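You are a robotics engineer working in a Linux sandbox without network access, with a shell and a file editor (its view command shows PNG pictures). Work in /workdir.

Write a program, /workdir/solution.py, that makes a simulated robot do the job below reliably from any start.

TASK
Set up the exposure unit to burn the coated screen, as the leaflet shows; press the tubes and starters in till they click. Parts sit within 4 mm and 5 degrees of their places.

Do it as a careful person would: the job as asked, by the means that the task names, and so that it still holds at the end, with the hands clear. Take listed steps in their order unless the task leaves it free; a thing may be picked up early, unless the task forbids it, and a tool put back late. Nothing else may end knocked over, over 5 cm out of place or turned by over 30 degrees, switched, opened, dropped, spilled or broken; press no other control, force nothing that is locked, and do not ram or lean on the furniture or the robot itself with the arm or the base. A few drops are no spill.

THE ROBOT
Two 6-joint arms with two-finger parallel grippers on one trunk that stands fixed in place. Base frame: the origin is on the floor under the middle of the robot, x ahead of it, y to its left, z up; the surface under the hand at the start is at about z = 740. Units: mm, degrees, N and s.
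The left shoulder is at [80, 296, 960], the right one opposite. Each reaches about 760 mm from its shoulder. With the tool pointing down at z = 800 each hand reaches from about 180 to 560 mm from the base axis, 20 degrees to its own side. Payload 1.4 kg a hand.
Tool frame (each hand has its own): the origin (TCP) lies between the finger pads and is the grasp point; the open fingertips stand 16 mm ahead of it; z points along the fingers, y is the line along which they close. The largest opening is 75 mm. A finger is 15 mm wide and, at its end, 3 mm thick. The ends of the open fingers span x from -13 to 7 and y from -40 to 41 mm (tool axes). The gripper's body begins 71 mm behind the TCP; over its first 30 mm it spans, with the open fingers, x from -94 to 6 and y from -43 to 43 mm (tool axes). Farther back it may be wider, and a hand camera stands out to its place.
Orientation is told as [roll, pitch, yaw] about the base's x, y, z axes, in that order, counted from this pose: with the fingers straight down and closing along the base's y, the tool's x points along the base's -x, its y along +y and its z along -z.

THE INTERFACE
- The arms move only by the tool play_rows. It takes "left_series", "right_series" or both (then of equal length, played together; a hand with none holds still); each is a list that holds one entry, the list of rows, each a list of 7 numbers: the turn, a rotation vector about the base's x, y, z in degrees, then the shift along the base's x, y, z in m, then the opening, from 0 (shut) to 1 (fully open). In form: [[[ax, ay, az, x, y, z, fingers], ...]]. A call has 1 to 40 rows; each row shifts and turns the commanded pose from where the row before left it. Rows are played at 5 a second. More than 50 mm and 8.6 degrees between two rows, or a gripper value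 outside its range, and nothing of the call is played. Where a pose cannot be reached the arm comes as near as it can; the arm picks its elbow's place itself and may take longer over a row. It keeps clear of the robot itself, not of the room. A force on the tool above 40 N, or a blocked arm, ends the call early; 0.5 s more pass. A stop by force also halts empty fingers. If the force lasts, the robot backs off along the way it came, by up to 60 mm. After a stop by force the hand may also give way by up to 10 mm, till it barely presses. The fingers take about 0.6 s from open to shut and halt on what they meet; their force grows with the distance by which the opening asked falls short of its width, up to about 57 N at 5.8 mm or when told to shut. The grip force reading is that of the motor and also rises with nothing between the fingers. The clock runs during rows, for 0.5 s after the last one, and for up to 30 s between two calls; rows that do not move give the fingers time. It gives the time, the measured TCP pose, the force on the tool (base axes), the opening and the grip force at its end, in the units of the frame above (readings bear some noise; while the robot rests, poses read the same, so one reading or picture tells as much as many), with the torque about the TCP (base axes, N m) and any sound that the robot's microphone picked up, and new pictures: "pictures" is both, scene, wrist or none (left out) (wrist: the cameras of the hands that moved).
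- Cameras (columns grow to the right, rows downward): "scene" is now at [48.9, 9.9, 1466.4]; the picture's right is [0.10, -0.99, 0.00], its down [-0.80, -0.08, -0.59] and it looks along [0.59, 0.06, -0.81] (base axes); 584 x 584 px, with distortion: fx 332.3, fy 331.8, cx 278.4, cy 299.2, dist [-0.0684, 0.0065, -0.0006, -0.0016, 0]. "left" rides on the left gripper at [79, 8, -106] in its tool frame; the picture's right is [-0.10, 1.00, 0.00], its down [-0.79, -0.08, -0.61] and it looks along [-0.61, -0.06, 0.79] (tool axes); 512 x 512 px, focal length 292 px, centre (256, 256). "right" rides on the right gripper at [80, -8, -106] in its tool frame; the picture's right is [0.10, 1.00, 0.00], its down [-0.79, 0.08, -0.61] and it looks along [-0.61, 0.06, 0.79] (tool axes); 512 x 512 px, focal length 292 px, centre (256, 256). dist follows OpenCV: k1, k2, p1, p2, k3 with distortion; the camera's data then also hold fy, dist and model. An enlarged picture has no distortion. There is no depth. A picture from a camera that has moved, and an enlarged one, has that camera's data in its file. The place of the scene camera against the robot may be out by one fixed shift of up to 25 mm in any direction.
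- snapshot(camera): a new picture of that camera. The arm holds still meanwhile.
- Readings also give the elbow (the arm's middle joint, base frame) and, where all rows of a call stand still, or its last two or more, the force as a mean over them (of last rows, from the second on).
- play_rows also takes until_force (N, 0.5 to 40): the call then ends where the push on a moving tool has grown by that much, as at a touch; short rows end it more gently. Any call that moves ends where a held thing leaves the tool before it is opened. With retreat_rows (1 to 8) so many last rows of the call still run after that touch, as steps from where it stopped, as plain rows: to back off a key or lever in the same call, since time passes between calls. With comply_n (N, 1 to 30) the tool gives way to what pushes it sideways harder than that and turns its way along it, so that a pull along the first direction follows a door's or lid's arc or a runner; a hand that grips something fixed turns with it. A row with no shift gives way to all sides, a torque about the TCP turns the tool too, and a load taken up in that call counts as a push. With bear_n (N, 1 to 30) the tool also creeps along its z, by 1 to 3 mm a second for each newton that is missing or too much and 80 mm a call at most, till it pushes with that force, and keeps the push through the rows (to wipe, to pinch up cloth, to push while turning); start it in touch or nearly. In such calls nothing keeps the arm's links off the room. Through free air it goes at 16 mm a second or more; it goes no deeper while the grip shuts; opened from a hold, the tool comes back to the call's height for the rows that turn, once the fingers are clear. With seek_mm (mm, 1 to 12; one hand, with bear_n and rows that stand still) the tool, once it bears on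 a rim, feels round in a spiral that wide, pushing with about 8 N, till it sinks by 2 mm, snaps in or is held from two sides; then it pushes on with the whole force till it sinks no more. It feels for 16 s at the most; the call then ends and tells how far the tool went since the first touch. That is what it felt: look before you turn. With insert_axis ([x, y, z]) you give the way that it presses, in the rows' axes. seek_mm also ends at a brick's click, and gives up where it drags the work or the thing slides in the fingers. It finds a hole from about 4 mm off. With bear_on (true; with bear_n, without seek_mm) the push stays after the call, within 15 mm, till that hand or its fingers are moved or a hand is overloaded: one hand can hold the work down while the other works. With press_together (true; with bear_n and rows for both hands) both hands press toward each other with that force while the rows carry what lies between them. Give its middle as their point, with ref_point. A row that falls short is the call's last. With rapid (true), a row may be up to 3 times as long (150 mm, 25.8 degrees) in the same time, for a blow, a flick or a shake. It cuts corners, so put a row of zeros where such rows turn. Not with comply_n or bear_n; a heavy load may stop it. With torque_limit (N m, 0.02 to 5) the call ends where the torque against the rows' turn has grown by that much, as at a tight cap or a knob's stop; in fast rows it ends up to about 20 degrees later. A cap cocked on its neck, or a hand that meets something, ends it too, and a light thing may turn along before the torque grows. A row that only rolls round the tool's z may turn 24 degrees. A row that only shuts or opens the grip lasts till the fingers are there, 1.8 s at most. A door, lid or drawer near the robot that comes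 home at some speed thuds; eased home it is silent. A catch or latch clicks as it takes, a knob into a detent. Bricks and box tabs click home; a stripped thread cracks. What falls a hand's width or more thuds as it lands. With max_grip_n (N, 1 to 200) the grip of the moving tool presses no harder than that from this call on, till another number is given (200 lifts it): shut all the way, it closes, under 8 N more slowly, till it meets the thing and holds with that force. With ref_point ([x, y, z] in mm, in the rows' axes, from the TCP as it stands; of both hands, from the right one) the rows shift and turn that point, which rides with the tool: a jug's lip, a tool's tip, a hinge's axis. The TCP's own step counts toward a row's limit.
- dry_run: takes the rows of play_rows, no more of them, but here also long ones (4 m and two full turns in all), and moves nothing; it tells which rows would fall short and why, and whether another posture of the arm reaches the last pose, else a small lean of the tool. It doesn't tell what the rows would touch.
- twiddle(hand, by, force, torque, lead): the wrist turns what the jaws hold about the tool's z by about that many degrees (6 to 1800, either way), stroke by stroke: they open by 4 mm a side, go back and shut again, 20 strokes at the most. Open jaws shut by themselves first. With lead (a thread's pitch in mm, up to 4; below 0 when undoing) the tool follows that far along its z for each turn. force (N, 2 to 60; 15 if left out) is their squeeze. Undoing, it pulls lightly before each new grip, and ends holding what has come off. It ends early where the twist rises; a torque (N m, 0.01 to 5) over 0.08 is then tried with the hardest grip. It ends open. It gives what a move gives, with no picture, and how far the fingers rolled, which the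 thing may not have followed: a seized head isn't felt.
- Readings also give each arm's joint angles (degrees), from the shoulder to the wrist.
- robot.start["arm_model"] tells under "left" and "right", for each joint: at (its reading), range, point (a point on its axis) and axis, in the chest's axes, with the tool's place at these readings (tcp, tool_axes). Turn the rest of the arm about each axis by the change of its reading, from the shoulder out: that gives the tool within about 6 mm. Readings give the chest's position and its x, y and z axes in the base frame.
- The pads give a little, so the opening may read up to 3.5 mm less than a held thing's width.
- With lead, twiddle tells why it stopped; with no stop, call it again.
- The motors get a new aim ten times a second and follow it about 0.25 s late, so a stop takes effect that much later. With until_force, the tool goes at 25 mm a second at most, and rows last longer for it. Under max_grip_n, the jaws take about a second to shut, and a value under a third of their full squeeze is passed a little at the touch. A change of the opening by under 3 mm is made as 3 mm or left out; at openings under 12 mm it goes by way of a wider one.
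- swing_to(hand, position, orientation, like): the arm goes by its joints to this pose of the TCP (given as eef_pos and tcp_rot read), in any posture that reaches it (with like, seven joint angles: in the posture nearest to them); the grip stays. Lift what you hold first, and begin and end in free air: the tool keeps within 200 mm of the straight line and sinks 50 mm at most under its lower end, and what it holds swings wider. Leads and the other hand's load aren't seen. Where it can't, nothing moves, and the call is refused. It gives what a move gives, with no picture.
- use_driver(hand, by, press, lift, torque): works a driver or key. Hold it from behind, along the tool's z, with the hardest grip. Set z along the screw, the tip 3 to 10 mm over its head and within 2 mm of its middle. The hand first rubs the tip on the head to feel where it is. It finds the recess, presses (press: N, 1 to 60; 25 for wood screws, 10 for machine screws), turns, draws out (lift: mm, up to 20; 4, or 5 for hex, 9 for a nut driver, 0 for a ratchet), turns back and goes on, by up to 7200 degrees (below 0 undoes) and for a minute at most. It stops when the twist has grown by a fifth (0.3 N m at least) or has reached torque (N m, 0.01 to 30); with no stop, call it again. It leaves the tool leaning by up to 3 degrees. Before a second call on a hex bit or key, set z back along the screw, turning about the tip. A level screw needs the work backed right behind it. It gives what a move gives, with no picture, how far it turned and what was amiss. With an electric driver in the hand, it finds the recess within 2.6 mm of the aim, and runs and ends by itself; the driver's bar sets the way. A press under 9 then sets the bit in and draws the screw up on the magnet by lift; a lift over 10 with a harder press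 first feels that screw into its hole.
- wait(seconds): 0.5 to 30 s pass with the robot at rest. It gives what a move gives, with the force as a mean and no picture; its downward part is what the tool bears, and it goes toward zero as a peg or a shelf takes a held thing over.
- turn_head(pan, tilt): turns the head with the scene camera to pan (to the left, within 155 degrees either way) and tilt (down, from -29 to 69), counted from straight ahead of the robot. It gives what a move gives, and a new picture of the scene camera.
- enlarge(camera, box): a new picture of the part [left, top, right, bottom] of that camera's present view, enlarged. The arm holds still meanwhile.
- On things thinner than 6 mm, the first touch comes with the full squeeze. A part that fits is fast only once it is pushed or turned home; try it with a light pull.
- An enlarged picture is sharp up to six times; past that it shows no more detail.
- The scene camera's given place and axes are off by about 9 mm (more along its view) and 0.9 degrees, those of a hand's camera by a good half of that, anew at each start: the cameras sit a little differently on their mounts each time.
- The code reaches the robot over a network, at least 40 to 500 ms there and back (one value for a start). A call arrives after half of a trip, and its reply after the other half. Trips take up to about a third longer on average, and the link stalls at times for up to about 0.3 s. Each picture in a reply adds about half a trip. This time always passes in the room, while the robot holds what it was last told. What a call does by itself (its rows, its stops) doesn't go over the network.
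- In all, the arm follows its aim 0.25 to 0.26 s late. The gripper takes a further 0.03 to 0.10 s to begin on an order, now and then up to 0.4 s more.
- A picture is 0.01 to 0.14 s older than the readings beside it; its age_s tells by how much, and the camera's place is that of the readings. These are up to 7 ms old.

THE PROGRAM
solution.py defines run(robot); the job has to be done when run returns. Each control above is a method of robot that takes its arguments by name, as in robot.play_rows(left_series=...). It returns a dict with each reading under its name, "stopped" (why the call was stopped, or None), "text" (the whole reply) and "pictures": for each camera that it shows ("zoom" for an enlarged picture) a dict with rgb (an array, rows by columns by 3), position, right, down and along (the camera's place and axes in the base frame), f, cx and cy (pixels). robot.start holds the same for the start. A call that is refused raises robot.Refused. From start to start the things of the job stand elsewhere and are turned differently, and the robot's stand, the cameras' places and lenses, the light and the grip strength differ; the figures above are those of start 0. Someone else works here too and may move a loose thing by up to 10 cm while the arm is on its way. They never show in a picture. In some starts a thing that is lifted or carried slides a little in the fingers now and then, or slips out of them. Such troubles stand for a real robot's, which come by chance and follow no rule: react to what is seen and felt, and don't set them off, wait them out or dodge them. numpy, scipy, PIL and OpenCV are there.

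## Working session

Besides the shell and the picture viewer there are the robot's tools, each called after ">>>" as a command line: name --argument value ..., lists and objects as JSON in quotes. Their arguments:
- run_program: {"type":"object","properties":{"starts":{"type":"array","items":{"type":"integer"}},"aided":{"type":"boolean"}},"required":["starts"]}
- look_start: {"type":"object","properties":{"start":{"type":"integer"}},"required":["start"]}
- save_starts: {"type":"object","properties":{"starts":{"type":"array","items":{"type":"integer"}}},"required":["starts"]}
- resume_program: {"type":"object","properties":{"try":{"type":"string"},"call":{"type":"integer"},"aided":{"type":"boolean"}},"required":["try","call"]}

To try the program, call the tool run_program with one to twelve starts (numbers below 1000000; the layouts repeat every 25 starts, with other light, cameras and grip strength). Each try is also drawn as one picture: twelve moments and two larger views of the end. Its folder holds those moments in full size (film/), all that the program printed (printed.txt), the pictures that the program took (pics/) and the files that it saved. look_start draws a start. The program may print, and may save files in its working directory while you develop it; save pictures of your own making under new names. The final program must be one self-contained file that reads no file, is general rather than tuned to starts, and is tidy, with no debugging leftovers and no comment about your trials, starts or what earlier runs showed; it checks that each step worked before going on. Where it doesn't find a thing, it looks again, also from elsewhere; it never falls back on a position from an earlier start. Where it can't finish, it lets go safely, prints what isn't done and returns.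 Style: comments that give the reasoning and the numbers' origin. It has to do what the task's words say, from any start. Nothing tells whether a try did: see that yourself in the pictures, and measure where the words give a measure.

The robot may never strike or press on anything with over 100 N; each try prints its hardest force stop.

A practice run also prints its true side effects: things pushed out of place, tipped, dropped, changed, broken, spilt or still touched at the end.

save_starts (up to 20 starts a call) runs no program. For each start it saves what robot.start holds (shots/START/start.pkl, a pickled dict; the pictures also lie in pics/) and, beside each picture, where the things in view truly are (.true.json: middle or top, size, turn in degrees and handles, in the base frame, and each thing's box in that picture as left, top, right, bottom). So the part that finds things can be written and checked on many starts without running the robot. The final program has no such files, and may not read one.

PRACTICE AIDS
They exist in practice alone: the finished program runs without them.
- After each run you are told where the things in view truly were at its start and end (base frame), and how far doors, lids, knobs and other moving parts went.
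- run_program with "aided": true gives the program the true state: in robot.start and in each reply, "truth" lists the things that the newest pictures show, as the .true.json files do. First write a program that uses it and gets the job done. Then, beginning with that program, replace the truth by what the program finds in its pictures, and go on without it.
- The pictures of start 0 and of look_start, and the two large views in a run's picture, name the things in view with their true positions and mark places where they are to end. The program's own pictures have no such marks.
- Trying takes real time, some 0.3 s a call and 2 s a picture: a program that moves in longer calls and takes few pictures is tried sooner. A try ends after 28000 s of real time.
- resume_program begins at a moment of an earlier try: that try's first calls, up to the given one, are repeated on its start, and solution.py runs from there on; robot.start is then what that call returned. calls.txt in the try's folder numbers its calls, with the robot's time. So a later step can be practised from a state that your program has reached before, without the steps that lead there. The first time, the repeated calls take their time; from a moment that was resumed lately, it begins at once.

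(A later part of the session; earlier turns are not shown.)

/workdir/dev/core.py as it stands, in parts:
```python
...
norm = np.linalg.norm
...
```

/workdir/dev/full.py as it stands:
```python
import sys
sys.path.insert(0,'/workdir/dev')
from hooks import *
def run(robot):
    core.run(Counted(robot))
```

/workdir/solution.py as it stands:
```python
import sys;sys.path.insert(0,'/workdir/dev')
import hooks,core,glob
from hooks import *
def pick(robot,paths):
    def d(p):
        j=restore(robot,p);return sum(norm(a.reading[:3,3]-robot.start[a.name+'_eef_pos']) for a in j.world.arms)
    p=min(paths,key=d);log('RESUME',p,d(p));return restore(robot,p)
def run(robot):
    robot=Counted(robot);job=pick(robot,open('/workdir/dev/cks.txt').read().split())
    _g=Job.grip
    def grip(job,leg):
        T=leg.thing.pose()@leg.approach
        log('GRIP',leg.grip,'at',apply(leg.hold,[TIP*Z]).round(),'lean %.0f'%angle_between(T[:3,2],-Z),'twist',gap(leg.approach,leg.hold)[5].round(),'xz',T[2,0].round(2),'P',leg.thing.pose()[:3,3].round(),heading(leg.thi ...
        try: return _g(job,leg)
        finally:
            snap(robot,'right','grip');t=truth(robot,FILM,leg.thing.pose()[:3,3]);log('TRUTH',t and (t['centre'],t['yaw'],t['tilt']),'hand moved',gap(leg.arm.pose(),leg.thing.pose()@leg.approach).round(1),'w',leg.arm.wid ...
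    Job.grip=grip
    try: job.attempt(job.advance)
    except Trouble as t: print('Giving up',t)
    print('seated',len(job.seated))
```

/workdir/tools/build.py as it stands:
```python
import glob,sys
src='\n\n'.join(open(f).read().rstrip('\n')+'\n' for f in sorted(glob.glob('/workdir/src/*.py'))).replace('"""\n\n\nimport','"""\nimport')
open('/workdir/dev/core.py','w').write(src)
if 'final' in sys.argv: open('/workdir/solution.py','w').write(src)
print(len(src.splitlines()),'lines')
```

>>> resume_program --try "052_start111" --call 445 --aided true

```text
start 111: the program ran to its end; ended at 773 s after 51 calls; force stops 0; side effects: none; picture: runs/059_start111/film.png
truly, at the start (base frame, mm): exposure case middle [627.0, -7.0, 772.0], turned -180.0 degrees; glass plate middle [652.0, 316.0, 764.0], turned -90.0 degrees; film positive middle [650.0, -243.0, 755.0], turned -96.0 degrees; coated screen middle [453.0, 454.0, 759.0], turned -76.0 degrees; pressure pad middle [651.0, -419.0, 772.0], turned -127.0 degrees; steel weight middle [487.0, 327.0, 767.0], turned -177.0 degrees; steel weight middle [421.0, 200.0, 767.0], turned -97.0 degrees; lamp tube middle [436.0, -247.0, 761.0], turned -90.0 degrees; lamp starter middle [443.0, -399.0, 759.0], turned 75.0 degrees; lamp tube middle [485.0, -208.0, 760.0], turned -83.0 degrees; lamp starter middle [393.0, -438.0, 755.0], turned 168.0 degrees; lamp tube middle [532.0, -246.0, 761.0], turned -90.0 degrees; lamp starter middle [480.0, -358.0, 759.0], turned 90.0 degrees; glass board middle [577.0, 317.0, 744.0], turned -90.0 degrees; lamp board middle [577.0, -311.0, 750.0], turned -90.0 degrees
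truly, at the end (base frame, mm): exposure case middle [504.0, -25.0, 772.0], turned 179.0 degrees; glass plate middle [504.0, -26.0, 811.0], turned 178.0 degrees; film positive middle [505.0, -39.0, 806.0], turned 177.0 degrees; coated screen middle [453.0, 454.0, 759.0], turned -76.0 degrees; pressure pad middle [650.0, -419.0, 772.0], turned -127.0 degrees; steel weight middle [487.0, 327.0, 767.0], turned -177.0 degrees; steel weight middle [421.0, 200.0, 767.0], turned -97.0 degrees; lamp tube middle [528.0, -27.0, 768.0], turned 179.0 degrees; lamp starter middle [426.0, -25.0, 770.0], turned -116.0 degrees; lamp tube middle [529.0, 18.0, 768.0], turned 178.0 degrees; lamp starter middle [427.0, 20.0, 770.0], turned -115.0 degrees; lamp tube middle [527.0, -72.0, 768.0], turned 179.0 degrees; lamp starter middle [425.0, -70.0, 770.0], turned 166.0 degrees; lamp board middle [576.0, -311.0, 750.0], turned -90.0 degrees; glass board middle [577.0, 317.0, 744.0], turned -90.0 degrees
seated 8
```

>>> resume_program --try "048_start86" --call 433 --aided true

```text
start 86: the program ran to its end; ended at 833 s after 70 calls; force stops 0; side effects: none; picture: runs/060_start86/film.png
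truly, at the start (base frame, mm): exposure case middle [627.0, -7.0, 772.0], turned -180.0 degrees; glass plate middle [652.0, 316.0, 764.0], turned -90.0 degrees; film positive middle [650.0, -243.0, 755.0], turned -96.0 degrees; coated screen middle [453.0, 454.0, 759.0], turned -76.0 degrees; pressure pad middle [651.0, -419.0, 772.0], turned -127.0 degrees; steel weight middle [487.0, 327.0, 767.0], turned -177.0 degrees; steel weight middle [421.0, 200.0, 767.0], turned -97.0 degrees; lamp tube middle [436.0, -247.0, 761.0], turned -90.0 degrees; lamp starter middle [443.0, -399.0, 759.0], turned 75.0 degrees; lamp tube middle [485.0, -208.0, 760.0], turned -83.0 degrees; lamp starter middle [393.0, -438.0, 755.0], turned 168.0 degrees; lamp tube middle [532.0, -246.0, 761.0], turned -90.0 degrees; lamp starter middle [480.0, -358.0, 759.0], turned 90.0 degrees; glass board middle [577.0, 317.0, 744.0], turned -90.0 degrees; lamp board middle [577.0, -311.0, 750.0], turned -90.0 degrees
truly, at the end (base frame, mm): exposure case middle [530.0, 15.0, 772.0], turned 179.0 degrees; glass plate middle [531.0, 14.0, 811.0], turned 179.0 degrees; film positive middle [531.0, 2.0, 806.0], turned 179.0 degrees; coated screen middle [453.0, 454.0, 759.0], turned -76.0 degrees; pressure pad middle [650.0, -419.0, 772.0], turned -127.0 degrees; steel weight middle [487.0, 327.0, 767.0], turned -177.0 degrees; steel weight middle [421.0, 200.0, 767.0], turned -97.0 degrees; lamp tube middle [554.0, 13.0, 768.0], turned 179.0 degrees; lamp starter middle [451.0, -29.0, 770.0], turned 94.0 degrees; lamp tube middle [555.0, 58.0, 768.0], turned 179.0 degrees; lamp starter middle [453.0, 61.0, 770.0], turned 83.0 degrees; lamp tube middle [553.0, -32.0, 768.0], turned 179.0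 degrees; lamp starter middle [452.0, 16.0, 770.0], turned -58.0 degrees; lamp board middle [576.0, -311.0, 750.0], turned -89.0 degrees; glass board middle [577.0, 317.0, 744.0], turned -90.0 degrees; exposure leaflet middle [902.0, 48.0, 873.0], turned -97.0 degrees
seated 8
```

```bash
cd /workdir; for r in $(ls -d runs/0[56]* | tail -2); do echo $r; grep -E "GRIP|TRUTH|>> rake|!! adv|<< adv|look.*film" $r/log.txt | cut -c1-200 | head -24; done
```

```text
runs/059_start111
>> rake film c445 16:12:07
  look1 right film True sc [0.77, 0.78] n 377 innov [-0.1  1.7 -0.6 -0.3  0.2  0. ] moved [-0.1  0.8 -0.3 -0.2  0.1  0.1]
  look2 right film True sc [0.84] n 395 innov [-0.  -0.3 -0.1 -0.1  0.  -0.1] moved [-0.  -0.1 -0.  -0.   0.  -0. ]
  look3 right film True sc [0.87] n 382 innov [-3.2  4.9  0.6  0.1 -0.2 -4.2] moved [-3.1  4.7  0.2  0.1 -0.2 -4.2]
<< advance False
GRIP 217 at [[19. 56.  6.]] lean 40 twist -50.0 xz -0.64 P [ 635. -240.  748.] -100.0
  look4 right film True sc [0.84] n 428 innov [ 1.5 -1.7 -0.5  0.2 -0.3 -0.1] moved [ 0.8 -0.8 -0.1  0.1 -0.1 -0.1]
  look5 right film True sc [0.82] n 492 innov [ 0.4  1.1 -0.8  0.  -0.  -0.1] moved [ 0.1  0.4 -0.1  0.1 -0.  -0. ]
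TRUTH ([679.0, -207.0, 756.0], -151.0, 0) hand moved [ 1.8 -0.5  0.3 -0.2 -0.5  0.1] w 13.7
  look7 right film True sc [0.77, 0.78] n 376 innov [ 6.3  1.5  1.8  0.  -0.2 -0.9] moved [ 5.4  0.6  1.9 -0.1 -0.1 -1. ]
  look8 right film True sc [0.72, 0.75] n 323 innov [ 1.3  0.3 -0.6  0.2 -0.   0.3] moved [ 0.4  0.  -0.2  0.  -0.   0.1]
  look9 right film True sc [0.76, 0.77] n 299 innov [ 2.5  0.5  0.4  0.2 -0.1  0. ] moved [ 0.5  0.1  0.2  0.   0.  -0. ]
  look10 right film True sc [0.83] n 325 innov [ 1.5  0.   0.2  0.  -0.1 -1. ] moved [ 0.9  0.   0.3 -0.  -0.1 -0.9]
<< advance True
runs/060_start86
>> rake film c433 16:13:52
  look1 right film True sc [0.87] n 406 innov [-0.4  2.2  0.6  0.1 -0.1  0.6] moved [-0.2  1.   0.4  0.  -0.1  0.4]
  look2 right film True sc [0.85] n 362 innov [-0.   0.9  0.   0.  -0.   0.1] moved [-0.   0.3  0.   0.  -0.   0. ]
  look3 right film True sc [0.86] n 458 innov [10.2  1.8  0.2 -0.2 -0.  -2.6] moved [10.   1.8  0.1 -0.1 -0.  -2.6]
<< advance False
>> rake film c454 16:14:21
  look4 right film True sc [0.86] n 483 innov [ 0.4 -0.8  0.3  0.3 -0.1  0.2] moved [ 0.2 -0.3  0.   0.1 -0.   0.1]
  look5 right film True sc [0.85] n 370 innov [-0.3 -0.  -0.6 -0.   0.1  0.1] moved [-0.1 -0.  -0.1 -0.   0.   0. ]
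  look6 right film True sc [0.85] n 503 innov [-6.6  0.2  0.5 -0.1 -0.  -1.2] moved [-6.5  0.2  0.2 -0.1 -0.  -1.2]
<< advance False
GRIP 217 at [[19. 56.  6.]] lean 40 twist -50.0 xz -0.64 P [ 623. -243.  748.] -100.0
  look7 right film True sc [0.88] n 505 innov [ 0.7 -0.5 -0.4  0.1 -0.1 -0.1] moved [ 0.4 -0.3 -0.1  0.1 -0.  -0. ]
  look8 right film True sc [0.86] n 510 innov [ 0.6  1.  -0.  -0.   0.   0. ] moved [ 0.2  0.4  0.   0.  -0.   0. ]
TRUTH ([671.0, -209.0, 756.0], -151.0, 0) hand moved [ 0.6  0.4 -0.7  0.1  0.  -0.2] w 13.6
  look10 right film True sc [0.75, 0.79] n 350 innov [ 6.9  3.5  0.1  0.1 -0.2 -1.3] moved [ 5.7  2.5  0.3 -0.  -0.2 -1.3]
  look11 right film True sc [0.75, 0.72] n 289 innov [ 0.7 -0.1  0.1 -0.1 -0.1 -0.2] moved [ 0.3 -0.   0.1 -0.  -0.  -0.1]
  look12 right film True sc [0.71, 0.71] n 287 innov [ 0.4 -0.3  0.2  0.  -0.1  0.1] moved [ 0.  -0.1  0.1  0.  -0.   0. ]
  look13 right film True sc [0.86] n 254 innov [ 1.8  0.4  0.2  0.1 -0.  -0.1] moved [ 1.1  0.4  0.3  0.1 -0.  -0.1]
<< advance True
```

```bash
cd /workdir && python tools/lint.py; python tools/build.py final; rm -rf /tmp/src_061; cp -r src /tmp/src_061; head -12 solution.py; cat > tools/ok.py <<'E'
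"""judge 'truly, at the end' lines pasted on stdin"""
import sys,re,numpy as np
for line in sys.stdin:
    if 'at the end' not in line: continue
    T=[(m[0].strip(),np.array(eval(m[1])),float(m[2])) for m in re.findall(r'([a-z \-]+) middle (\[[^\]]*\]), turned ([-0-9.]+)',line)]
    c=next(t for t in T if 'case' in t[0]);a=np.radians(c[2]);R=np.array([[np.cos(a),np.sin(a),0],[-np.sin(a),np.cos(a),0],[0,0,1]])
    print([(n.split()[-1],(R@(p-c[1])).round().astype(int).tolist(),int((y-c[2]+180)%360-180)) for n,p,y in T if np.linalg.norm(p-c[1])<140])
E
```

```text
unused local rest failures
material wood
1972 lines
"""Sets up the exposure unit: three tubes, three starters, glass, film, screen, pad and two weights.

Everything is found by laying the edges of solid models on the cameras' pictures. The same fits
keep correcting the arms' and cameras' errors, so that the hands can close in to about a millimetre.
Each part is gripped, looked at in the hand, lowered into its guides and checked: tubes and starters
by their click, all others by a look. After any trouble the hand is emptied, what is missing is
searched for again, and the step is tried anew.
"""
import contextlib
import copy
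import functools
import itertools
```

>>> run_program --starts '[65,136,66,67,68,69,70,71,72,73,74,60]'

```text
start 65: the program ran to its end; ended at 1269 s after 704 calls; force stops 0; side effects: none; picture: runs/061_start65/film.png
truly, at the start (base frame, mm): exposure case middle [529.0, 8.0, 772.0], turned -101.0 degrees; glass plate middle [726.0, 397.0, 764.0], turned 160.0 degrees; film positive middle [662.0, -249.0, 755.0], turned -96.0 degrees; coated screen middle [480.0, 448.0, 759.0], turned -124.0 degrees; pressure pad middle [726.0, -400.0, 772.0], turned -166.0 degrees; steel weight middle [545.0, 206.0, 767.0], turned -68.0 degrees; steel weight middle [634.0, 244.0, 767.0], turned -74.0 degrees; lamp tube middle [443.0, -237.0, 761.0], turned -96.0 degrees; lamp starter middle [451.0, -556.0, 750.0], turned -76.0 degrees; lamp tube middle [580.0, -390.0, 757.0], turned -91.0 degrees; lamp starter middle [508.0, -452.0, 759.0], turned 112.0 degrees; lamp tube middle [538.0, -247.0, 761.0], turned -96.0 degrees; lamp starter middle [447.0, -393.0, 759.0], turned 172.0 degrees; lamp board middle [576.0, -316.0, 750.0], turned -96.0 degrees; glass board middle [587.0, 325.0, 744.0], turned -91.0 degrees
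truly, at the end (base frame, mm): exposure case middle [488.0, 42.0, 772.0], turned -90.0 degrees; glass plate middle [488.0, 41.0, 811.0], turned -90.0 degrees; film positive middle [500.0, 40.0, 806.0], turned -90.0 degrees; coated screen middle [486.0, 41.0, 811.0], turned 90.0 degrees; pressure pad middle [485.0, 39.0, 826.0], turned 90.0 degrees; steel weight middle [484.0, 76.0, 845.0], turned -143.0 degrees; steel weight middle [485.0, 2.0, 845.0], turned -134.0 degrees; lamp tube middle [444.0, 66.0, 768.0], turned -90.0 degrees; lamp starter middle [489.0, -36.0, 770.0], turned -64.0 degrees; lamp starter middle [444.0, -36.0, 770.0], turned -168.0 degrees
Trying again: the glass has slid too far in the fingers
The exposure unit is set up.

start 136: the program ran to its end; ended at 1152 s after 598 calls; force stops 0; side effects: none; picture: runs/061_start136/film.png
truly, at the start (base frame, mm): exposure case middle [627.0, -7.0, 772.0], turned -180.0 degrees; glass plate middle [652.0, 316.0, 764.0], turned -90.0 degrees; film positive middle [650.0, -243.0, 755.0], turned -96.0 degrees; coated screen middle [453.0, 454.0, 759.0], turned -76.0 degrees; pressure pad middle [651.0, -419.0, 772.0], turned -127.0 degrees; steel weight middle [487.0, 327.0, 767.0], turned -177.0 degrees; steel weight middle [421.0, 200.0, 767.0], turned -97.0 degrees; lamp tube middle [436.0, -247.0, 761.0], turned -90.0 degrees; lamp starter middle [443.0, -399.0, 759.0], turned 75.0 degrees; lamp tube middle [485.0, -208.0, 760.0], turned -83.0 degrees; lamp starter middle [393.0, -438.0, 755.0], turned 168.0 degrees; lamp tube middle [532.0, -246.0, 761.0], turned -90.0 degrees; lamp starter middle [480.0, -358.0, 759.0], turned 90.0 degrees; glass board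 middle [577.0, 317.0, 744.0], turned -90.0 degrees; lamp board middle [577.0, -311.0, 750.0], turned -90.0 degrees
truly, at the end (base frame, mm): exposure case middle [489.0, -25.0, 772.0], turned 179.0 degrees; glass plate middle [488.0, -26.0, 811.0], turned 180.0 degrees; film positive middle [489.0, -37.0, 806.0], turned 180.0 degrees; coated screen middle [487.0, -23.0, 811.0], turned 180.0 degrees; pressure pad middle [487.0, -23.0, 826.0], turned 0.0 degrees; steel weight middle [450.0, -24.0, 845.0], turned -173.0 degrees; steel weight middle [524.0, -23.0, 845.0], turned -36.0 degrees; lamp starter middle [411.0, 20.0, 770.0], turned -141.0 degrees; lamp starter middle [411.0, -25.0, 770.0], turned -96.0 degrees; lamp starter middle [410.0, -70.0, 770.0], turned -28.0 degrees
The exposure unit is set up.

start 66: the program ran to its end; ended at 1214 s after 642 calls; force stops 0; side effects: none; picture: runs/061_start66/film.png
truly, at the start (base frame, mm): exposure case middle [482.0, -12.0, 772.0], turned 2.0 degrees; glass plate middle [545.0, 402.0, 764.0], turned 11.0 degrees; film positive middle [575.0, -215.0, 755.0], turned 94.0 degrees; coated screen middle [351.0, 421.0, 759.0], turned 93.0 degrees; pressure pad middle [662.0, -385.0, 770.0], turned -72.0 degrees; steel weight middle [321.0, 173.0, 762.0], turned 18.0 degrees; steel weight middle [389.0, 275.0, 767.0], turned -178.0 degrees; lamp tube middle [325.0, -247.0, 761.0], turned -87.0 degrees; lamp starter middle [317.0, -386.0, 759.0], turned 43.0 degrees; lamp tube middle [373.0, -244.0, 761.0], turned -87.0 degrees; lamp starter middle [527.0, -399.0, 759.0], turned 25.0 degrees; lamp tube middle [455.0, -390.0, 757.0], turned -92.0 degrees; lamp starter middle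 [523.0, -445.0, 759.0], turned 57.0 degrees; glass board middle [475.0, 346.0, 744.0], turned -89.0 degrees; lamp board middle [469.0, -304.0, 750.0], turned -87.0 degrees; folded teal t-shirt middle [505.0, -729.0, 792.0], turned -90.0 degrees
truly, at the end (base frame, mm): exposure case middle [482.0, -12.0, 772.0], turned 2.0 degrees; glass plate middle [482.0, -12.0, 811.0], turned 2.0 degrees; film positive middle [483.0, 0.0, 806.0], turned 3.0 degrees; coated screen middle [483.0, -15.0, 811.0], turned 2.0 degrees; pressure pad middle [483.0, -15.0, 826.0], turned 2.0 degrees; steel weight middle [446.0, -17.0, 845.0], turned 40.0 degrees; steel weight middle [520.0, -14.0, 845.0], turned -160.0 degrees; lamp tube middle [460.0, -57.0, 768.0], turned -178.0 degrees; lamp starter middle [558.0, 37.0, 770.0], turned 5.0 degrees; lamp tube middle [456.0, 33.0, 768.0], turned 2.0 degrees
Trying again: the starter is not where it was
Trying again: something has slipped out of the left hand
The exposure unit is set up.

start 67: the program ran to its end; ended at 873 s after 583 calls; force stops 0; side effects: none; picture: runs/061_start67/film.png
truly, at the start (base frame, mm): exposure case middle [537.0, 28.0, 772.0], turned -95.0 degrees; glass plate middle [599.0, 330.0, 764.0], turned -90.0 degrees; film positive middle [591.0, -216.0, 755.0], turned -43.0 degrees; coated screen middle [413.0, 444.0, 759.0], turned 105.0 degrees; pressure pad middle [608.0, -402.0, 772.0], turned -4.0 degrees; steel weight middle [392.0, 227.0, 758.0], turned 130.0 degrees; steel weight middle [589.0, 486.0, 767.0], turned 37.0 degrees; lamp tube middle [379.0, -220.0, 761.0], turned -90.0 degrees; lamp starter middle [398.0, -379.0, 759.0], turned -31.0 degrees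; lamp tube middle [427.0, -220.0, 761.0], turned -90.0 degrees; lamp starter middle [330.0, -140.0, 750.0], turned -169.0 degrees; lamp tube middle [475.0, -220.0, 761.0], turned -90.0 degrees; lamp starter middle [419.0, -322.0, 759.0], turned -107.0 degrees; lamp board middle [520.0, -285.0, 750.0], turned -90.0 degrees; glass board middle [522.0, 416.0, 744.0], turned -88.0 degrees; folded teal t-shirt middle [555.0, -679.0, 792.0], turned -90.0 degrees
truly, at the end (base frame, mm): exposure case middle [422.0, 47.0, 772.0], turned -84.0 degrees; glass plate middle [423.0, 48.0, 811.0], turned -84.0 degrees; film positive middle [434.0, 50.0, 806.0], turned -84.0 degrees; coated screen middle [421.0, 48.0, 811.0], turned -84.0 degrees; pressure pad middle [420.0, 49.0, 826.0], turned 95.0 degrees; steel weight middle [417.0, 85.0, 845.0], turned 133.0 degrees; steel weight middle [423.0, 12.0, 845.0], turned -32.0 degrees; lamp starter middle [386.0, -35.0, 770.0], turned -79.0 degrees; lamp tube middle [375.0, 66.0, 768.0], turned -84.0 degrees
The exposure unit is set up.

start 68: the program ran to its end; ended at 1008 s after 666 calls; force stops 0; side effects: none; picture: runs/061_start68/film.png
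truly, at the start (base frame, mm): exposure case middle [593.0, 6.0, 772.0], turned -109.0 degrees; glass plate middle [693.0, 362.0, 764.0], turned -170.0 degrees; film positive middle [614.0, -261.0, 755.0], turned 42.0 degrees; coated screen middle [415.0, 444.0, 759.0], turned 57.0 degrees; pressure pad middle [712.0, -433.0, 770.0], turned -156.0 degrees; steel weight middle [487.0, 189.0, 767.0], turned 84.0 degrees; steel weight middle [400.0, 200.0, 767.0], turned 123.0 degrees; lamp tube middle [373.0, -301.0, 761.0], turned -87.0 degrees; lamp starter middle [389.0, -493.0, 759.0], turned -34.0 degrees; lamp tube middle [500.0, -247.0, 757.0], turned 99.0 degrees; lamp starter middle [315.0, -275.0, 750.0], turned -157.0 degrees; lamp tube middle [543.0, -449.0, 757.0], turned 74.0 degrees; lamp starter middle [432.0, -455.0, 759.0], turned -39.0 degrees; lamp board middle [517.0, -359.0, 750.0], turned -87.0 degrees; glass board middle [521.0, 334.0, 744.0], turned -91.0 degrees
truly, at the end (base frame, mm): exposure case middle [437.0, 33.0, 772.0], turned -95.0 degrees; glass plate middle [438.0, 33.0, 811.0], turned -95.0 degrees; film positive middle [450.0, 33.0, 806.0], turned -96.0 degrees; coated screen middle [436.0, 33.0, 811.0], turned -95.0 degrees; pressure pad middle [436.0, 34.0, 826.0], turned -95.0 degrees; steel weight middle [433.0, -4.0, 845.0], turned 34.0 degrees; steel weight middle [439.0, 70.0, 845.0], turned 137.0 degrees; lamp tube middle [395.0, 61.0, 768.0], turned 85.0 degrees; lamp starter middle [386.0, -40.0, 770.0], turned 45.0 degrees; lamp starter middle [476.0, -48.0, 770.0], turned -11.0 degrees; lamp tube middle [485.0, 53.0, 768.0], turned -95.0 degrees; lamp starter middle [431.0, -44.0, 770.0], turned -66.0 degrees
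The exposure unit is set up.

start 69: the program ran to its end; ended at 1177 s after 598 calls; force stops 0; side effects: none; picture: runs/061_start69/film.png
truly, at the start (base frame, mm): exposure case middle [543.0, 106.0, 772.0], turned 86.0 degrees; glass plate middle [610.0, 502.0, 764.0], turned -85.0 degrees; film positive middle [555.0, -186.0, 755.0], turned -97.0 degrees; coated screen middle [374.0, 433.0, 759.0], turned 176.0 degrees; pressure pad middle [594.0, -349.0, 772.0], turned -60.0 degrees; steel weight middle [427.0, 322.0, 767.0], turned 87.0 degrees; steel weight middle [348.0, 311.0, 767.0], turned 46.0 degrees; lamp tube middle [336.0, -168.0, 761.0], turned -97.0 degrees; lamp starter middle [309.0, -482.0, 750.0], turned 55.0 degrees; lamp tube middle [384.0, -174.0, 761.0], turned -97.0 degrees; lamp starter middle [467.0, -335.0, 759.0], turned 111.0 degrees; lamp tube middle [432.0, -180.0, 761.0], turned -97.0 degrees; lamp starter middle [303.0, -288.0, 759.0], turned 72.0 degrees; glass board middle [463.0, 440.0, 744.0], turned -87.0 degrees; lamp board middle [467.0, -250.0, 750.0], turned -97.0 degrees; folded teal t-shirt middle [505.0, -629.0, 792.0], turned -90.0 degrees
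truly, at the end (base frame, mm): exposure case middle [403.0, 106.0, 772.0], turned 60.0 degrees; glass plate middle [402.0, 106.0, 811.0], turned 60.0 degrees; film positive middle [391.0, 112.0, 806.0], turned 60.0 degrees; coated screen middle [403.0, 105.0, 811.0], turned 60.0 degrees; pressure pad middle [403.0, 105.0, 826.0], turned 61.0 degrees; steel weight middle [421.0, 138.0, 845.0], turned 90.0 degrees; steel weight middle [386.0, 73.0, 845.0], turned 38.0 degrees; lamp tube middle [430.0, 63.0, 768.0], turned -120.0 degrees; lamp tube middle [391.0, 86.0, 768.0], turned -120.0 degrees; lamp tube middle [352.0, 108.0, 768.0], turned -120.0 degrees
The exposure unit is set up.

start 70: the program ran to its end; ended at 989 s after 593 calls; force stops 0; side effects: none; picture: runs/061_start70/film.png
truly, at the start (base frame, mm): exposure case middle [379.0, -64.0, 772.0], turned -158.0 degrees; glass plate middle [505.0, 327.0, 764.0], turned -88.0 degrees; film positive middle [541.0, -342.0, 755.0], turned 11.0 degrees; coated screen middle [327.0, 326.0, 759.0], turned -100.0 degrees; pressure pad middle [577.0, -491.0, 772.0], turned -132.0 degrees; steel weight middle [279.0, 123.0, 763.0], turned -96.0 degrees; steel weight middle [392.0, 140.0, 767.0], turned -132.0 degrees; lamp tube middle [291.0, -322.0, 761.0], turned -87.0 degrees; lamp starter middle [394.0, -442.0, 759.0], turned -85.0 degrees; lamp tube middle [339.0, -320.0, 761.0], turned -87.0 degrees; lamp starter middle [334.0, -471.0, 759.0], turned 180.0 degrees; lamp tube middle [325.0, -513.0, 757.0], turned -170.0 degrees; lamp starter middle [440.0, -513.0, 759.0], turned 124.0 degrees; lamp board middle [435.0, -380.0, 750.0], turned -87.0 degrees; glass board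 middle [418.0, 263.0, 744.0], turned -100.0 degrees
truly, at the end (base frame, mm): exposure case middle [379.0, -64.0, 772.0], turned -158.0 degrees; glass plate middle [380.0, -64.0, 811.0], turned -157.0 degrees; film positive middle [384.0, -75.0, 806.0], turned -157.0 degrees; coated screen middle [379.0, -63.0, 811.0], turned 23.0 degrees; pressure pad middle [380.0, -63.0, 826.0], turned 24.0 degrees; steel weight middle [279.0, 123.0, 763.0], turned -96.0 degrees; steel weight middle [413.0, -49.0, 845.0], turned -126.0 degrees; lamp starter middle [307.0, -94.0, 770.0], turned 47.0 degrees; lamp starter middle [325.0, -136.0, 770.0], turned -133.0 degrees; lamp tube middle [385.0, -14.0, 768.0], turned -158.0 degrees; lamp starter middle [290.0, -52.0, 770.0], turned 141.0 degrees
Trying again: the weight is not where it was
Trying again: the weight is not where it was
Trying again: the weight is not where it was
Trying again: the weight is not where it was
Trying again: the weight is not where it was
Trying again: the left arm fell short
Trying again: the weight is not where it was
Trying again: the weight is not where it was
Giving up: it went wrong too often
Not put in: weight

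start 71: the program ran to its end; ended at 995 s after 563 calls; force stops 0; side effects: none; picture: runs/061_start71/film.png
truly, at the start (base frame, mm): exposure case middle [519.0, 67.0, 772.0], turned 75.0 degrees; glass plate middle [670.0, 440.0, 764.0], turned 165.0 degrees; film positive middle [604.0, -182.0, 755.0], turned -85.0 degrees; coated screen middle [443.0, 486.0, 759.0], turned -36.0 degrees; pressure pad middle [779.0, -303.0, 763.0], turned -99.0 degrees; steel weight middle [425.0, 336.0, 767.0], turned 27.0 degrees; steel weight middle [358.0, 315.0, 767.0], turned 80.0 degrees; lamp tube middle [386.0, -210.0, 761.0], turned -85.0 degrees; lamp starter middle [559.0, -330.0, 759.0], turned -135.0 degrees; lamp tube middle [434.0, -206.0, 761.0], turned -85.0 degrees; lamp starter middle [386.0, -409.0, 759.0], turned -58.0 degrees; lamp tube middle [481.0, -202.0, 761.0], turned -85.0 degrees; lamp starter middle [453.0, -319.0, 759.0], turned 152.0 degrees; lamp board middle [531.0, -263.0, 750.0], turned -85.0 degrees; glass board middle [520.0, 415.0, 744.0], turned -95.0 degrees; folded teal t-shirt middle [555.0, -679.0, 792.0], turned -90.0 degrees
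truly, at the end (base frame, mm): exposure case middle [458.0, 103.0, 772.0], turned 74.0 degrees; glass plate middle [458.0, 102.0, 811.0], turned 74.0 degrees; film positive middle [447.0, 107.0, 806.0], turned 75.0 degrees; coated screen middle [460.0, 101.0, 811.0], turned 74.0 degrees; pressure pad middle [461.0, 101.0, 826.0], turned 75.0 degrees; steel weight middle [452.0, 65.0, 845.0], turned 27.0 degrees; steel weight middle [471.0, 137.0, 845.0], turned 96.0 degrees; lamp tube middle [494.0, 68.0, 768.0], turned -105.0 degrees; lamp tube middle [451.0, 80.0, 768.0], turned -106.0 degrees; lamp starter middle [435.0, 190.0, 770.0], turned 163.0 degrees; lamp tube middle [408.0, 92.0, 768.0], turned -106.0 degrees
Trying again: the starter is not where it was
The exposure unit is set up.

start 72: the program ran to its end; ended at 975 s after 604 calls; force stops 0; side effects: none; picture: runs/061_start72/film.png
truly, at the start (base frame, mm): exposure case middle [471.0, 84.0, 772.0], turned 151.0 degrees; glass plate middle [629.0, 513.0, 764.0], turned -17.0 degrees; film positive middle [642.0, -174.0, 755.0], turned 89.0 degrees; coated screen middle [398.0, 545.0, 759.0], turned 102.0 degrees; pressure pad middle [659.0, -331.0, 772.0], turned 177.0 degrees; steel weight middle [450.0, 296.0, 767.0], turned -99.0 degrees; steel weight middle [354.0, 321.0, 767.0], turned -171.0 degrees; lamp tube middle [383.0, -171.0, 761.0], turned -91.0 degrees; lamp starter middle [312.0, -482.0, 750.0], turned -117.0 degrees; lamp tube middle [478.0, -228.0, 761.0], turned -95.0 degrees; lamp starter middle [411.0, -276.0, 759.0], turned -46.0 degrees; lamp tube middle [489.0, -350.0, 757.0], turned -177.0 degrees; lamp starter middle [605.0, -32.0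, 750.0], turned -117.0 degrees; glass board middle [510.0, 440.0, 744.0], turned -92.0 degrees; lamp board middle [522.0, -237.0, 750.0], turned -91.0 degrees; folded teal t-shirt middle [555.0, -629.0, 792.0], turned -90.0 degrees
truly, at the end (base frame, mm): exposure case middle [471.0, 84.0, 772.0], turned 151.0 degrees; glass plate middle [471.0, 84.0, 811.0], turned 151.0 degrees; film positive middle [465.0, 74.0, 806.0], turned 151.0 degrees; coated screen middle [471.0, 86.0, 811.0], turned -29.0 degrees; pressure pad middle [471.0, 86.0, 826.0], turned 151.0 degrees; steel weight middle [504.0, 68.0, 845.0], turned -84.0 degrees; steel weight middle [438.0, 104.0, 845.0], turned -155.0 degrees; lamp tube middle [513.0, 111.0, 768.0], turned -29.0 degrees; lamp starter middle [402.0, 122.0, 770.0], turned -1.0 degrees; lamp starter middle [424.0, 161.0, 770.0], turned -116.0 degrees; lamp starter middle [381.0, 82.0, 770.0], turned -68.0 degrees
The exposure unit is set up.

start 73: the program ran to its end; ended at 903 s after 587 calls; force stops 0; side effects: none; picture: runs/061_start73/film.png
truly, at the start (base frame, mm): exposure case middle [463.0, -33.0, 772.0], turned 3.0 degrees; glass plate middle [550.0, 373.0, 764.0], turned -112.0 degrees; film positive middle [557.0, -240.0, 755.0], turned -129.0 degrees; coated screen middle [358.0, 297.0, 759.0], turned -82.0 degrees; pressure pad middle [628.0, -459.0, 772.0], turned 176.0 degrees; steel weight middle [349.0, 161.0, 767.0], turned 145.0 degrees; steel weight middle [545.0, 128.0, 767.0], turned -115.0 degrees; lamp tube middle [312.0, -273.0, 757.0], turned 89.0 degrees; lamp starter middle [526.0, -416.0, 759.0], turned 48.0 degrees; lamp tube middle [382.0, -318.0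, 761.0], turned -90.0 degrees; lamp starter middle [426.0, -527.0, 759.0], turned 135.0 degrees; lamp tube middle [430.0, -318.0, 761.0], turned -90.0 degrees; lamp starter middle [438.0, -596.0, 750.0], turned -135.0 degrees; lamp board middle [475.0, -384.0, 750.0], turned -90.0 degrees; glass board middle [463.0, 267.0, 744.0], turned -82.0 degrees
truly, at the end (base frame, mm): exposure case middle [463.0, -33.0, 772.0], turned 3.0 degrees; glass plate middle [463.0, -32.0, 811.0], turned 3.0 degrees; film positive middle [463.0, -19.0, 806.0], turned 3.0 degrees; coated screen middle [462.0, -33.0, 811.0], turned -177.0 degrees; pressure pad middle [461.0, -31.0, 826.0], turned -177.0 degrees; steel weight middle [424.0, -33.0, 845.0], turned 179.0 degrees; steel weight middle [498.0, -29.0, 845.0], turned -95.0 degrees; lamp tube middle [437.0, 12.0, 768.0], turned 3.0 degrees; lamp tube middle [441.0, -78.0, 768.0], turned 3.0 degrees; lamp tube middle [439.0, -33.0, 768.0], turned 3.0 degrees
The exposure unit is set up.

start 74: the program ran to its end; ended at 1104 s after 644 calls; force stops 0; side effects: none; picture: runs/061_start74/film.png
truly, at the start (base frame, mm): exposure case middle [542.0, 19.0, 772.0], turned 19.0 degrees; glass plate middle [669.0, 355.0, 764.0], turned 32.0 degrees; film positive middle [616.0, -233.0, 755.0], turned 35.0 degrees; coated screen middle [424.0, 437.0, 759.0], turned -136.0 degrees; pressure pad middle [717.0, -436.0, 770.0], turned 130.0 degrees; steel weight middle [519.0, 189.0, 767.0], turned 8.0 degrees; steel weight middle [404.0, 195.0, 767.0], turned -39.0 degrees; lamp tube middle [387.0, -250.0, 761.0], turned -93.0 degrees; lamp starter middle [575.0, -416.0, 759.0], turned 39.0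 degrees; lamp tube middle [394.0, -362.0, 757.0], turned 2.0 degrees; lamp starter middle [462.0, -458.0, 759.0], turned 143.0 degrees; lamp tube middle [483.0, -256.0, 761.0], turned -93.0 degrees; lamp starter middle [496.0, -411.0, 759.0], turned -29.0 degrees; glass board middle [538.0, 319.0, 744.0], turned -90.0 degrees; lamp board middle [524.0, -324.0, 750.0], turned -93.0 degrees
truly, at the end (base frame, mm): exposure case middle [480.0, 7.0, 772.0], turned 15.0 degrees; glass plate middle [480.0, 9.0, 811.0], turned 15.0 degrees; film positive middle [478.0, 21.0, 806.0], turned 15.0 degrees; coated screen middle [481.0, 7.0, 811.0], turned -165.0 degrees; pressure pad middle [481.0, 8.0, 826.0], turned 15.0 degrees; steel weight middle [516.0, 18.0, 845.0], turned 22.0 degrees; steel weight middle [445.0, -2.0, 845.0], turned 51.0 degrees; lamp tube middle [456.0, 2.0, 768.0], turned -165.0 degrees; lamp starter middle [543.0, 72.0, 770.0], turned -67.0 degrees; lamp tube middle [445.0, 45.0, 768.0], turned 15.0 degrees; lamp tube middle [468.0, -42.0, 768.0], turned -165.0 degrees
Trying again: something has slipped out of the right hand
The exposure unit is set up.

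start 60: the program ran to its end; ended at 989 s after 649 calls; force stops 0; side effects: none; picture: runs/061_start60/film.png
truly, at the start (base frame, mm): exposure case middle [428.0, 101.0, 772.0], turned 89.0 degrees; glass plate middle [616.0, 517.0, 764.0], turned -19.0 degrees; film positive middle [624.0, -70.0, 755.0], turned 146.0 degrees; coated screen middle [403.0, 498.0, 759.0], turned -87.0 degrees; pressure pad middle [719.0, -307.0, 769.0], turned 98.0 degrees; steel weight middle [450.0, 355.0, 767.0], turned -87.0 degrees; steel weight middle [386.0, 309.0, 767.0], turned -121.0 degrees; lamp tube middle [379.0, -170.0, 761.0], turned -90.0 degrees; lamp starter middle [573.0, -346.0, 759.0], turned 128.0 degrees; lamp tube middle [427.0, -170.0, 761.0], turned -90.0 degrees; lamp starter middle [563.0, -254.0, 759.0], turned -99.0 degrees; lamp tube middle [475.0, -170.0, 761.0], turned -90.0 degrees; lamp starter middle [485.0, -368.0, 759.0], turned 177.0 degrees; glass board middle [505.0, 458.0, 744.0], turned -87.0 degrees; lamp board middle [520.0, -235.0, 750.0], turned -90.0 degrees; folded teal t-shirt middle [555.0, -629.0, 792.0], turned -90.0 degrees
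truly, at the end (base frame, mm): exposure case middle [428.0, 101.0, 772.0], turned 89.0 degrees; glass plate middle [428.0, 102.0, 811.0], turned 89.0 degrees; film positive middle [415.0, 102.0, 806.0], turned 89.0 degrees; coated screen middle [430.0, 101.0, 811.0], turned 89.0 degrees; pressure pad middle [430.0, 100.0, 826.0], turned 89.0 degrees; steel weight middle [432.0, 137.0, 845.0], turned 46.0 degrees; steel weight middle [429.0, 62.0, 845.0], turned 127.0 degrees; lamp tube middle [472.0, 77.0, 768.0], turned -91.0 degrees; lamp tube middle [382.0, 78.0, 768.0], turned -91.0 degrees; lamp starter middle [383.0, 180.0, 770.0], turned -99.0 degrees; lamp tube middle [427.0, 77.0, 768.0], turned -91.0 degrees
Trying again: something has slipped out of the right hand
The exposure unit is set up.
```

```bash
cd /workdir && cp dev/full.py solution.py
```

```text
(no output)
```

>>> run_program --starts '[70,65]'

```text
start 70: the program ran to its end; ended at 718 s after 496 calls; force stops 0; side effects: none; picture: runs/062_start70/film.png
truly, at the start (base frame, mm): exposure case middle [379.0, -64.0, 772.0], turned -158.0 degrees; glass plate middle [505.0, 327.0, 764.0], turned -88.0 degrees; film positive middle [541.0, -342.0, 755.0], turned 11.0 degrees; coated screen middle [327.0, 326.0, 759.0], turned -100.0 degrees; pressure pad middle [577.0, -491.0, 772.0], turned -132.0 degrees; steel weight middle [279.0, 123.0, 763.0], turned -96.0 degrees; steel weight middle [392.0, 140.0, 767.0], turned -132.0 degrees; lamp tube middle [291.0, -322.0, 761.0], turned -87.0 degrees; lamp starter middle [394.0, -442.0, 759.0], turned -85.0 degrees; lamp tube middle [339.0, -320.0, 761.0], turned -87.0 degrees; lamp starter middle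 [334.0, -471.0, 759.0], turned 180.0 degrees; lamp tube middle [325.0, -513.0, 757.0], turned -170.0 degrees; lamp starter middle [440.0, -513.0, 759.0], turned 124.0 degrees; lamp board middle [435.0, -380.0, 750.0], turned -87.0 degrees; glass board middle [418.0, 263.0, 744.0], turned -100.0 degrees
truly, at the end (base frame, mm): exposure case middle [379.0, -64.0, 772.0], turned -158.0 degrees; glass plate middle [379.0, -64.0, 811.0], turned -157.0 degrees; film positive middle [384.0, -75.0, 806.0], turned -157.0 degrees; coated screen middle [378.0, -62.0, 811.0], turned 23.0 degrees; pressure pad middle [377.0, -63.0, 826.0], turned 23.0 degrees; steel weight middle [412.0, -48.0, 845.0], turned -29.0 degrees; steel weight middle [343.0, -76.0, 845.0], turned -65.0 degrees; lamp starter middle [307.0, -94.0, 770.0], turned -168.0 degrees; lamp starter middle [325.0, -136.0, 770.0], turned -133.0 degrees; lamp tube middle [385.0, -14.0, 768.0], turned -158.0 degrees; lamp starter middle [290.0, -52.0, 770.0], turned 142.0 degrees
The exposure unit is set up.

start 65: the program ran to its end; ended at 2069 s after 808 calls; force stops 0; side effects: uv case on the floor; uv starter on the floor; uv starter on the floor; uv starter on the floor; uv glass on the floor; uv film on the floor; picture: runs/062_start65/film.png
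truly, at the start (base frame, mm): exposure case middle [529.0, 8.0, 772.0], turned -101.0 degrees; glass plate middle [726.0, 397.0, 764.0], turned 160.0 degrees; film positive middle [662.0, -249.0, 755.0], turned -96.0 degrees; coated screen middle [480.0, 448.0, 759.0], turned -124.0 degrees; pressure pad middle [726.0, -400.0, 772.0], turned -166.0 degrees; steel weight middle [545.0, 206.0, 767.0], turned -68.0 degrees; steel weight middle [634.0, 244.0, 767.0], turned -74.0 degrees; lamp tube middle [443.0, -237.0, 761.0], turned -96.0 degrees; lamp starter middle [451.0, -556.0, 750.0], turned -76.0 degrees; lamp tube middle [580.0, -390.0, 757.0], turned -91.0 degrees; lamp starter middle [508.0, -452.0, 759.0], turned 112.0 degrees; lamp tube middle [538.0, -247.0, 761.0], turned -96.0 degrees; lamp starter middle [447.0, -393.0, 759.0], turned 172.0 degrees; lamp board middle [576.0, -316.0, 750.0], turned -96.0 degrees; glass board middle [587.0, 325.0, 744.0], turned -91.0 degrees
truly, at the end (base frame, mm): exposure case middle [506.0, -48.0, 49.0], turned -12.0 degrees; glass plate middle [333.0, -17.0, 32.0], turned -41.0 degrees; film positive middle [307.0, -47.0, 1.0], turned -43.0 degrees; coated screen middle [480.0, 448.0, 759.0], turned -124.0 degrees; pressure pad middle [718.0, -403.0, 772.0], turned -159.0 degrees; steel weight middle [545.0, 206.0, 767.0], turned -68.0 degrees; steel weight middle [634.0, 244.0, 767.0], turned -74.0 degrees
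Trying again: the starter is not where it was
Trying again: the glass has slid too far in the fingers
Trying again: the right arm fell short
Trying again: the right arm fell short
Trying again: the right arm fell short
Trying again: the right arm fell short
Trying again: the right arm fell short
Trying again: the glass that was in the hand cannot be found
Trying again: the glass that was in the hand cannot be found
Trying again: the glass that was in the hand cannot be found
Giving up: it went wrong too often
Not put in: glass, film, screen, pad, weight, weight
```

```bash
cd /workdir; grep -E "weight|!! adv|>> carry" runs/062_start70/log.txt | cut -c1-190 | tail -70
```

```text
  find scene weight 1 [array([273., 120., 763.]), array([387., 140., 765.])] [0.78, 0.89, 0.41, 0.46, 0.61, 0.47, 0.38, 0.9, 0.76]
>> inspect weight c40 16:46:28
  look8 left weight True sc [0.89] n 216 innov [-3.4  0.4  0.3 -0.   0.  -0.2] moved [-2.9  0.2  0.3  0.  -0.  -0. ]
>> inspect weight c43 16:46:34
  look9 left weight True sc [0.89] n 217 innov [-1.4  3.6 -1.6 12.8  0.   0.9] moved [-1.4  3.2 -1.4 12.5 -0.1  1.1]
>> carry Leg(right 1.7 last=True lean 0) case c62 16:47:01
>> carry Leg(right 1.6 last=True lean 0) case c94 16:47:35
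>> carry Leg(right 1.6 last=True lean 0) case c126 16:48:10
>> carry Leg(right 11.4 last=False lean 45) case c153 16:48:44
>> carry Leg(right 0.9 last=True lean 0) case c175 16:49:12
>> carry Leg(right 10.6 last=False lean 55) case c203 16:49:48
>> carry Leg(right 0.9 last=True lean 0) case c223 16:50:12
>> carry Leg(right 15.2 last=False lean 0) case c252 16:50:42
>> carry Leg(right 9.8 last=False lean 40) case c272 16:51:02
>> carry Leg(right 0.8 last=True lean 0) case c292 16:51:23
>> carry Leg(left 2.1 last=True lean 10) case c327 16:52:09
>> carry Leg(right 6.2 last=True lean 0) glass c356 16:52:45
>> carry Leg(left 1.5 last=True lean 0) glass c385 16:53:24
>> carry Leg(right 3.5 last=True lean 20) screen c413 16:54:01
>> carry Leg(left 1.3 last=True lean 20) pad c443 16:54:39
  look84 left weight True sc [0.83] n 219 innov [ 0.2  0.5  0.5  0.4 -0.1  0.1] moved [ 0.1  0.2  0.2  0.2 -0.   0. ]
  look85 left weight True sc [0.83] n 215 innov [-0.3  0.3 -0.1  0.2 -0.1  0.1] moved [-0.   0.  -0.2  0.1 -0.   0. ]
  look86 left weight True sc [0.9] n 185 innov [-1.2  0.2 -0.8  0.2 -0.3 -0.1] moved [-1.1  0.3 -0.7  0.2 -0.2 -0.1]
  look87 left weight True sc [0.76, 0.85] n 87 innov [1.5 1.  0.4 0.2 0.2 0. ] moved [0.4 0.2 0.1 0.  0.1 0. ]
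  look88 left weight True sc [0.83] n 83 innov [0.7 0.6 0.3 0.  0.2 0. ] moved [0.1 0.1 0.1 0.  0.1 0. ]
       home weight True [-0.3  0.1 -0.7  0.3 -0.3 -0.1]
  look89 left weight True sc [0.81] n 86 innov [ 0.1  0.4 -0.3  0.2  0.4  0. ] moved [ 0.1  0.4 -0.2  0.1  0.3  0. ]
>> carry Leg(left 1.3 last=True lean 5) pad c470 16:55:10
  look90 left weight True sc [0.88] n 217 innov [ 1.1  0.4 -1.1  0.  -0.   0. ] moved [ 0.4  0.3 -0.5  0.  -0.  -0. ]
  look91 left weight True sc [0.89] n 217 innov [ 0.6 -0.2 -0.3  0.   0.   0.1] moved [ 0.1  0.  -0.  -0.  -0.  -0. ]
  look92 left weight True sc [0.92] n 162 innov [-0.3 -0.4 -0.   0.1  0.2 -0. ] moved [-0.3 -0.4 -0.   0.1  0.2  0. ]
  look93 left weight True sc [0.85] n 97 innov [ 1.   1.2  0.1 -0.2  0.   0. ] moved [ 0.4  0.4  0.  -0.1  0.1  0. ]
  look94 left weight True sc [0.88] n 92 innov [ 0.7  0.8 -0.1 -0.   0.1  0. ] moved [ 0.1  0.2 -0.  -0.   0.   0. ]
       home weight True [ 0.8  0.9  0.4  0.3 -0.1  0.3]
  look95 left weight True sc [0.89] n 104 innov [-0.1  0.7  0.5 -0.1  0.2 -0. ] moved [-0.1  0.6  0.4 -0.1  0.2  0. ]
```

```bash
cd /workdir && grep -n -E ">> (carry|rake|empty|drag|inspect|review)|!! " runs/062_start65/log.txt | cut -c1-160 | sed -n 18,110p
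```

```text
362:>> carry Leg(right 10.3 last=False lean 55) case c181 16:51:01
414:>> carry Leg(right 1.1 last=True lean 10) case c203 16:51:34
489:>> carry Leg(right 16.9 last=False lean 10) case c233 16:52:18
547:>> carry Leg(right 10.6 last=False lean 40) case c256 16:52:50
602:>> carry Leg(right 1.6 last=True lean 15) case c278 16:53:18
690:>> carry Leg(right 18.5 last=False lean 10) case c320 16:54:39
694:!! grip Trouble('the starter is not where it was') 
695:!! carry Trouble('the starter is not where it was') 
696:!! advance Trouble('the starter is not where it was') 
697:>> empty_hand c322 16:54:45
706:>> inspect case c325 16:54:48
711:>> inspect starter c328 16:54:55
719:>> review c334 16:55:06
727:>> inspect starter c345 16:55:22
731:>> carry Leg(right 21.0 last=False lean 0) case c347 16:55:27
782:>> carry Leg(right 12.7 last=False lean 40) case c368 16:55:55
839:>> carry Leg(right 3.5 last=True lean 25) case c391 16:56:29
929:>> carry Leg(left 13.7 last=False lean 40) case c433 16:57:41
962:!! lower Trouble('the glass has slid too far in the fingers') 
963:!! carry Trouble('the glass has slid too far in the fingers') 
964:!! advance Trouble('the glass has slid too far in the fingers') 
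965:>> empty_hand c450 16:58:13
984:>> inspect case c459 16:58:26
989:>> inspect glass c462 16:58:31
993:>> review c464 16:58:35
998:>> carry Leg(left 16.6 last=False lean 40) case c464 16:58:36
1054:>> carry Leg(left 4.5 last=True lean 30) case c488 16:59:14
1121:>> rake film c514 16:59:54
1149:>> inspect film c533 17:00:21
1159:>> carry Leg(right 27.1 last=False lean 40) glass c536 17:00:26
1211:>> carry Leg(right 11.1 last=True lean 30) glass c558 17:01:02
1282:>> carry Leg(left 1.7 last=True lean 10) glass c586 17:02:06
1286:!! grip Blocked('the right arm fell short') 
1287:!! carry Blocked('the right arm fell short') 
1288:!! advance Blocked('the right arm fell short') 
1289:>> empty_hand c588 17:02:12
1298:>> inspect case c591 17:02:18
1301:!! inspect Blocked('the right arm fell short') 
1302:>> inspect screen c593 17:02:22
1304:!! inspect Blocked('the right arm fell short') 
1308:>> carry Leg(left 2.3 last=True lean 10) glass c594 17:02:26
1312:!! grip Blocked('the right arm fell short') 
1313:!! carry Blocked('the right arm fell short') 
1314:!! advance Blocked('the right arm fell short') 
1315:>> empty_hand c596 17:02:33
1324:>> inspect case c599 17:02:42
1327:!! inspect Blocked('the right arm fell short') 
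1328:>> inspect screen c601 17:02:49
1335:>> review c606 17:03:05
1478:!! advance Trouble('the glass that was in the hand cannot be found') 
1608:!! advance Trouble('the glass that was in the hand cannot be found') 
1738:!! advance Trouble('the glass that was in the hand cannot be found') 
```

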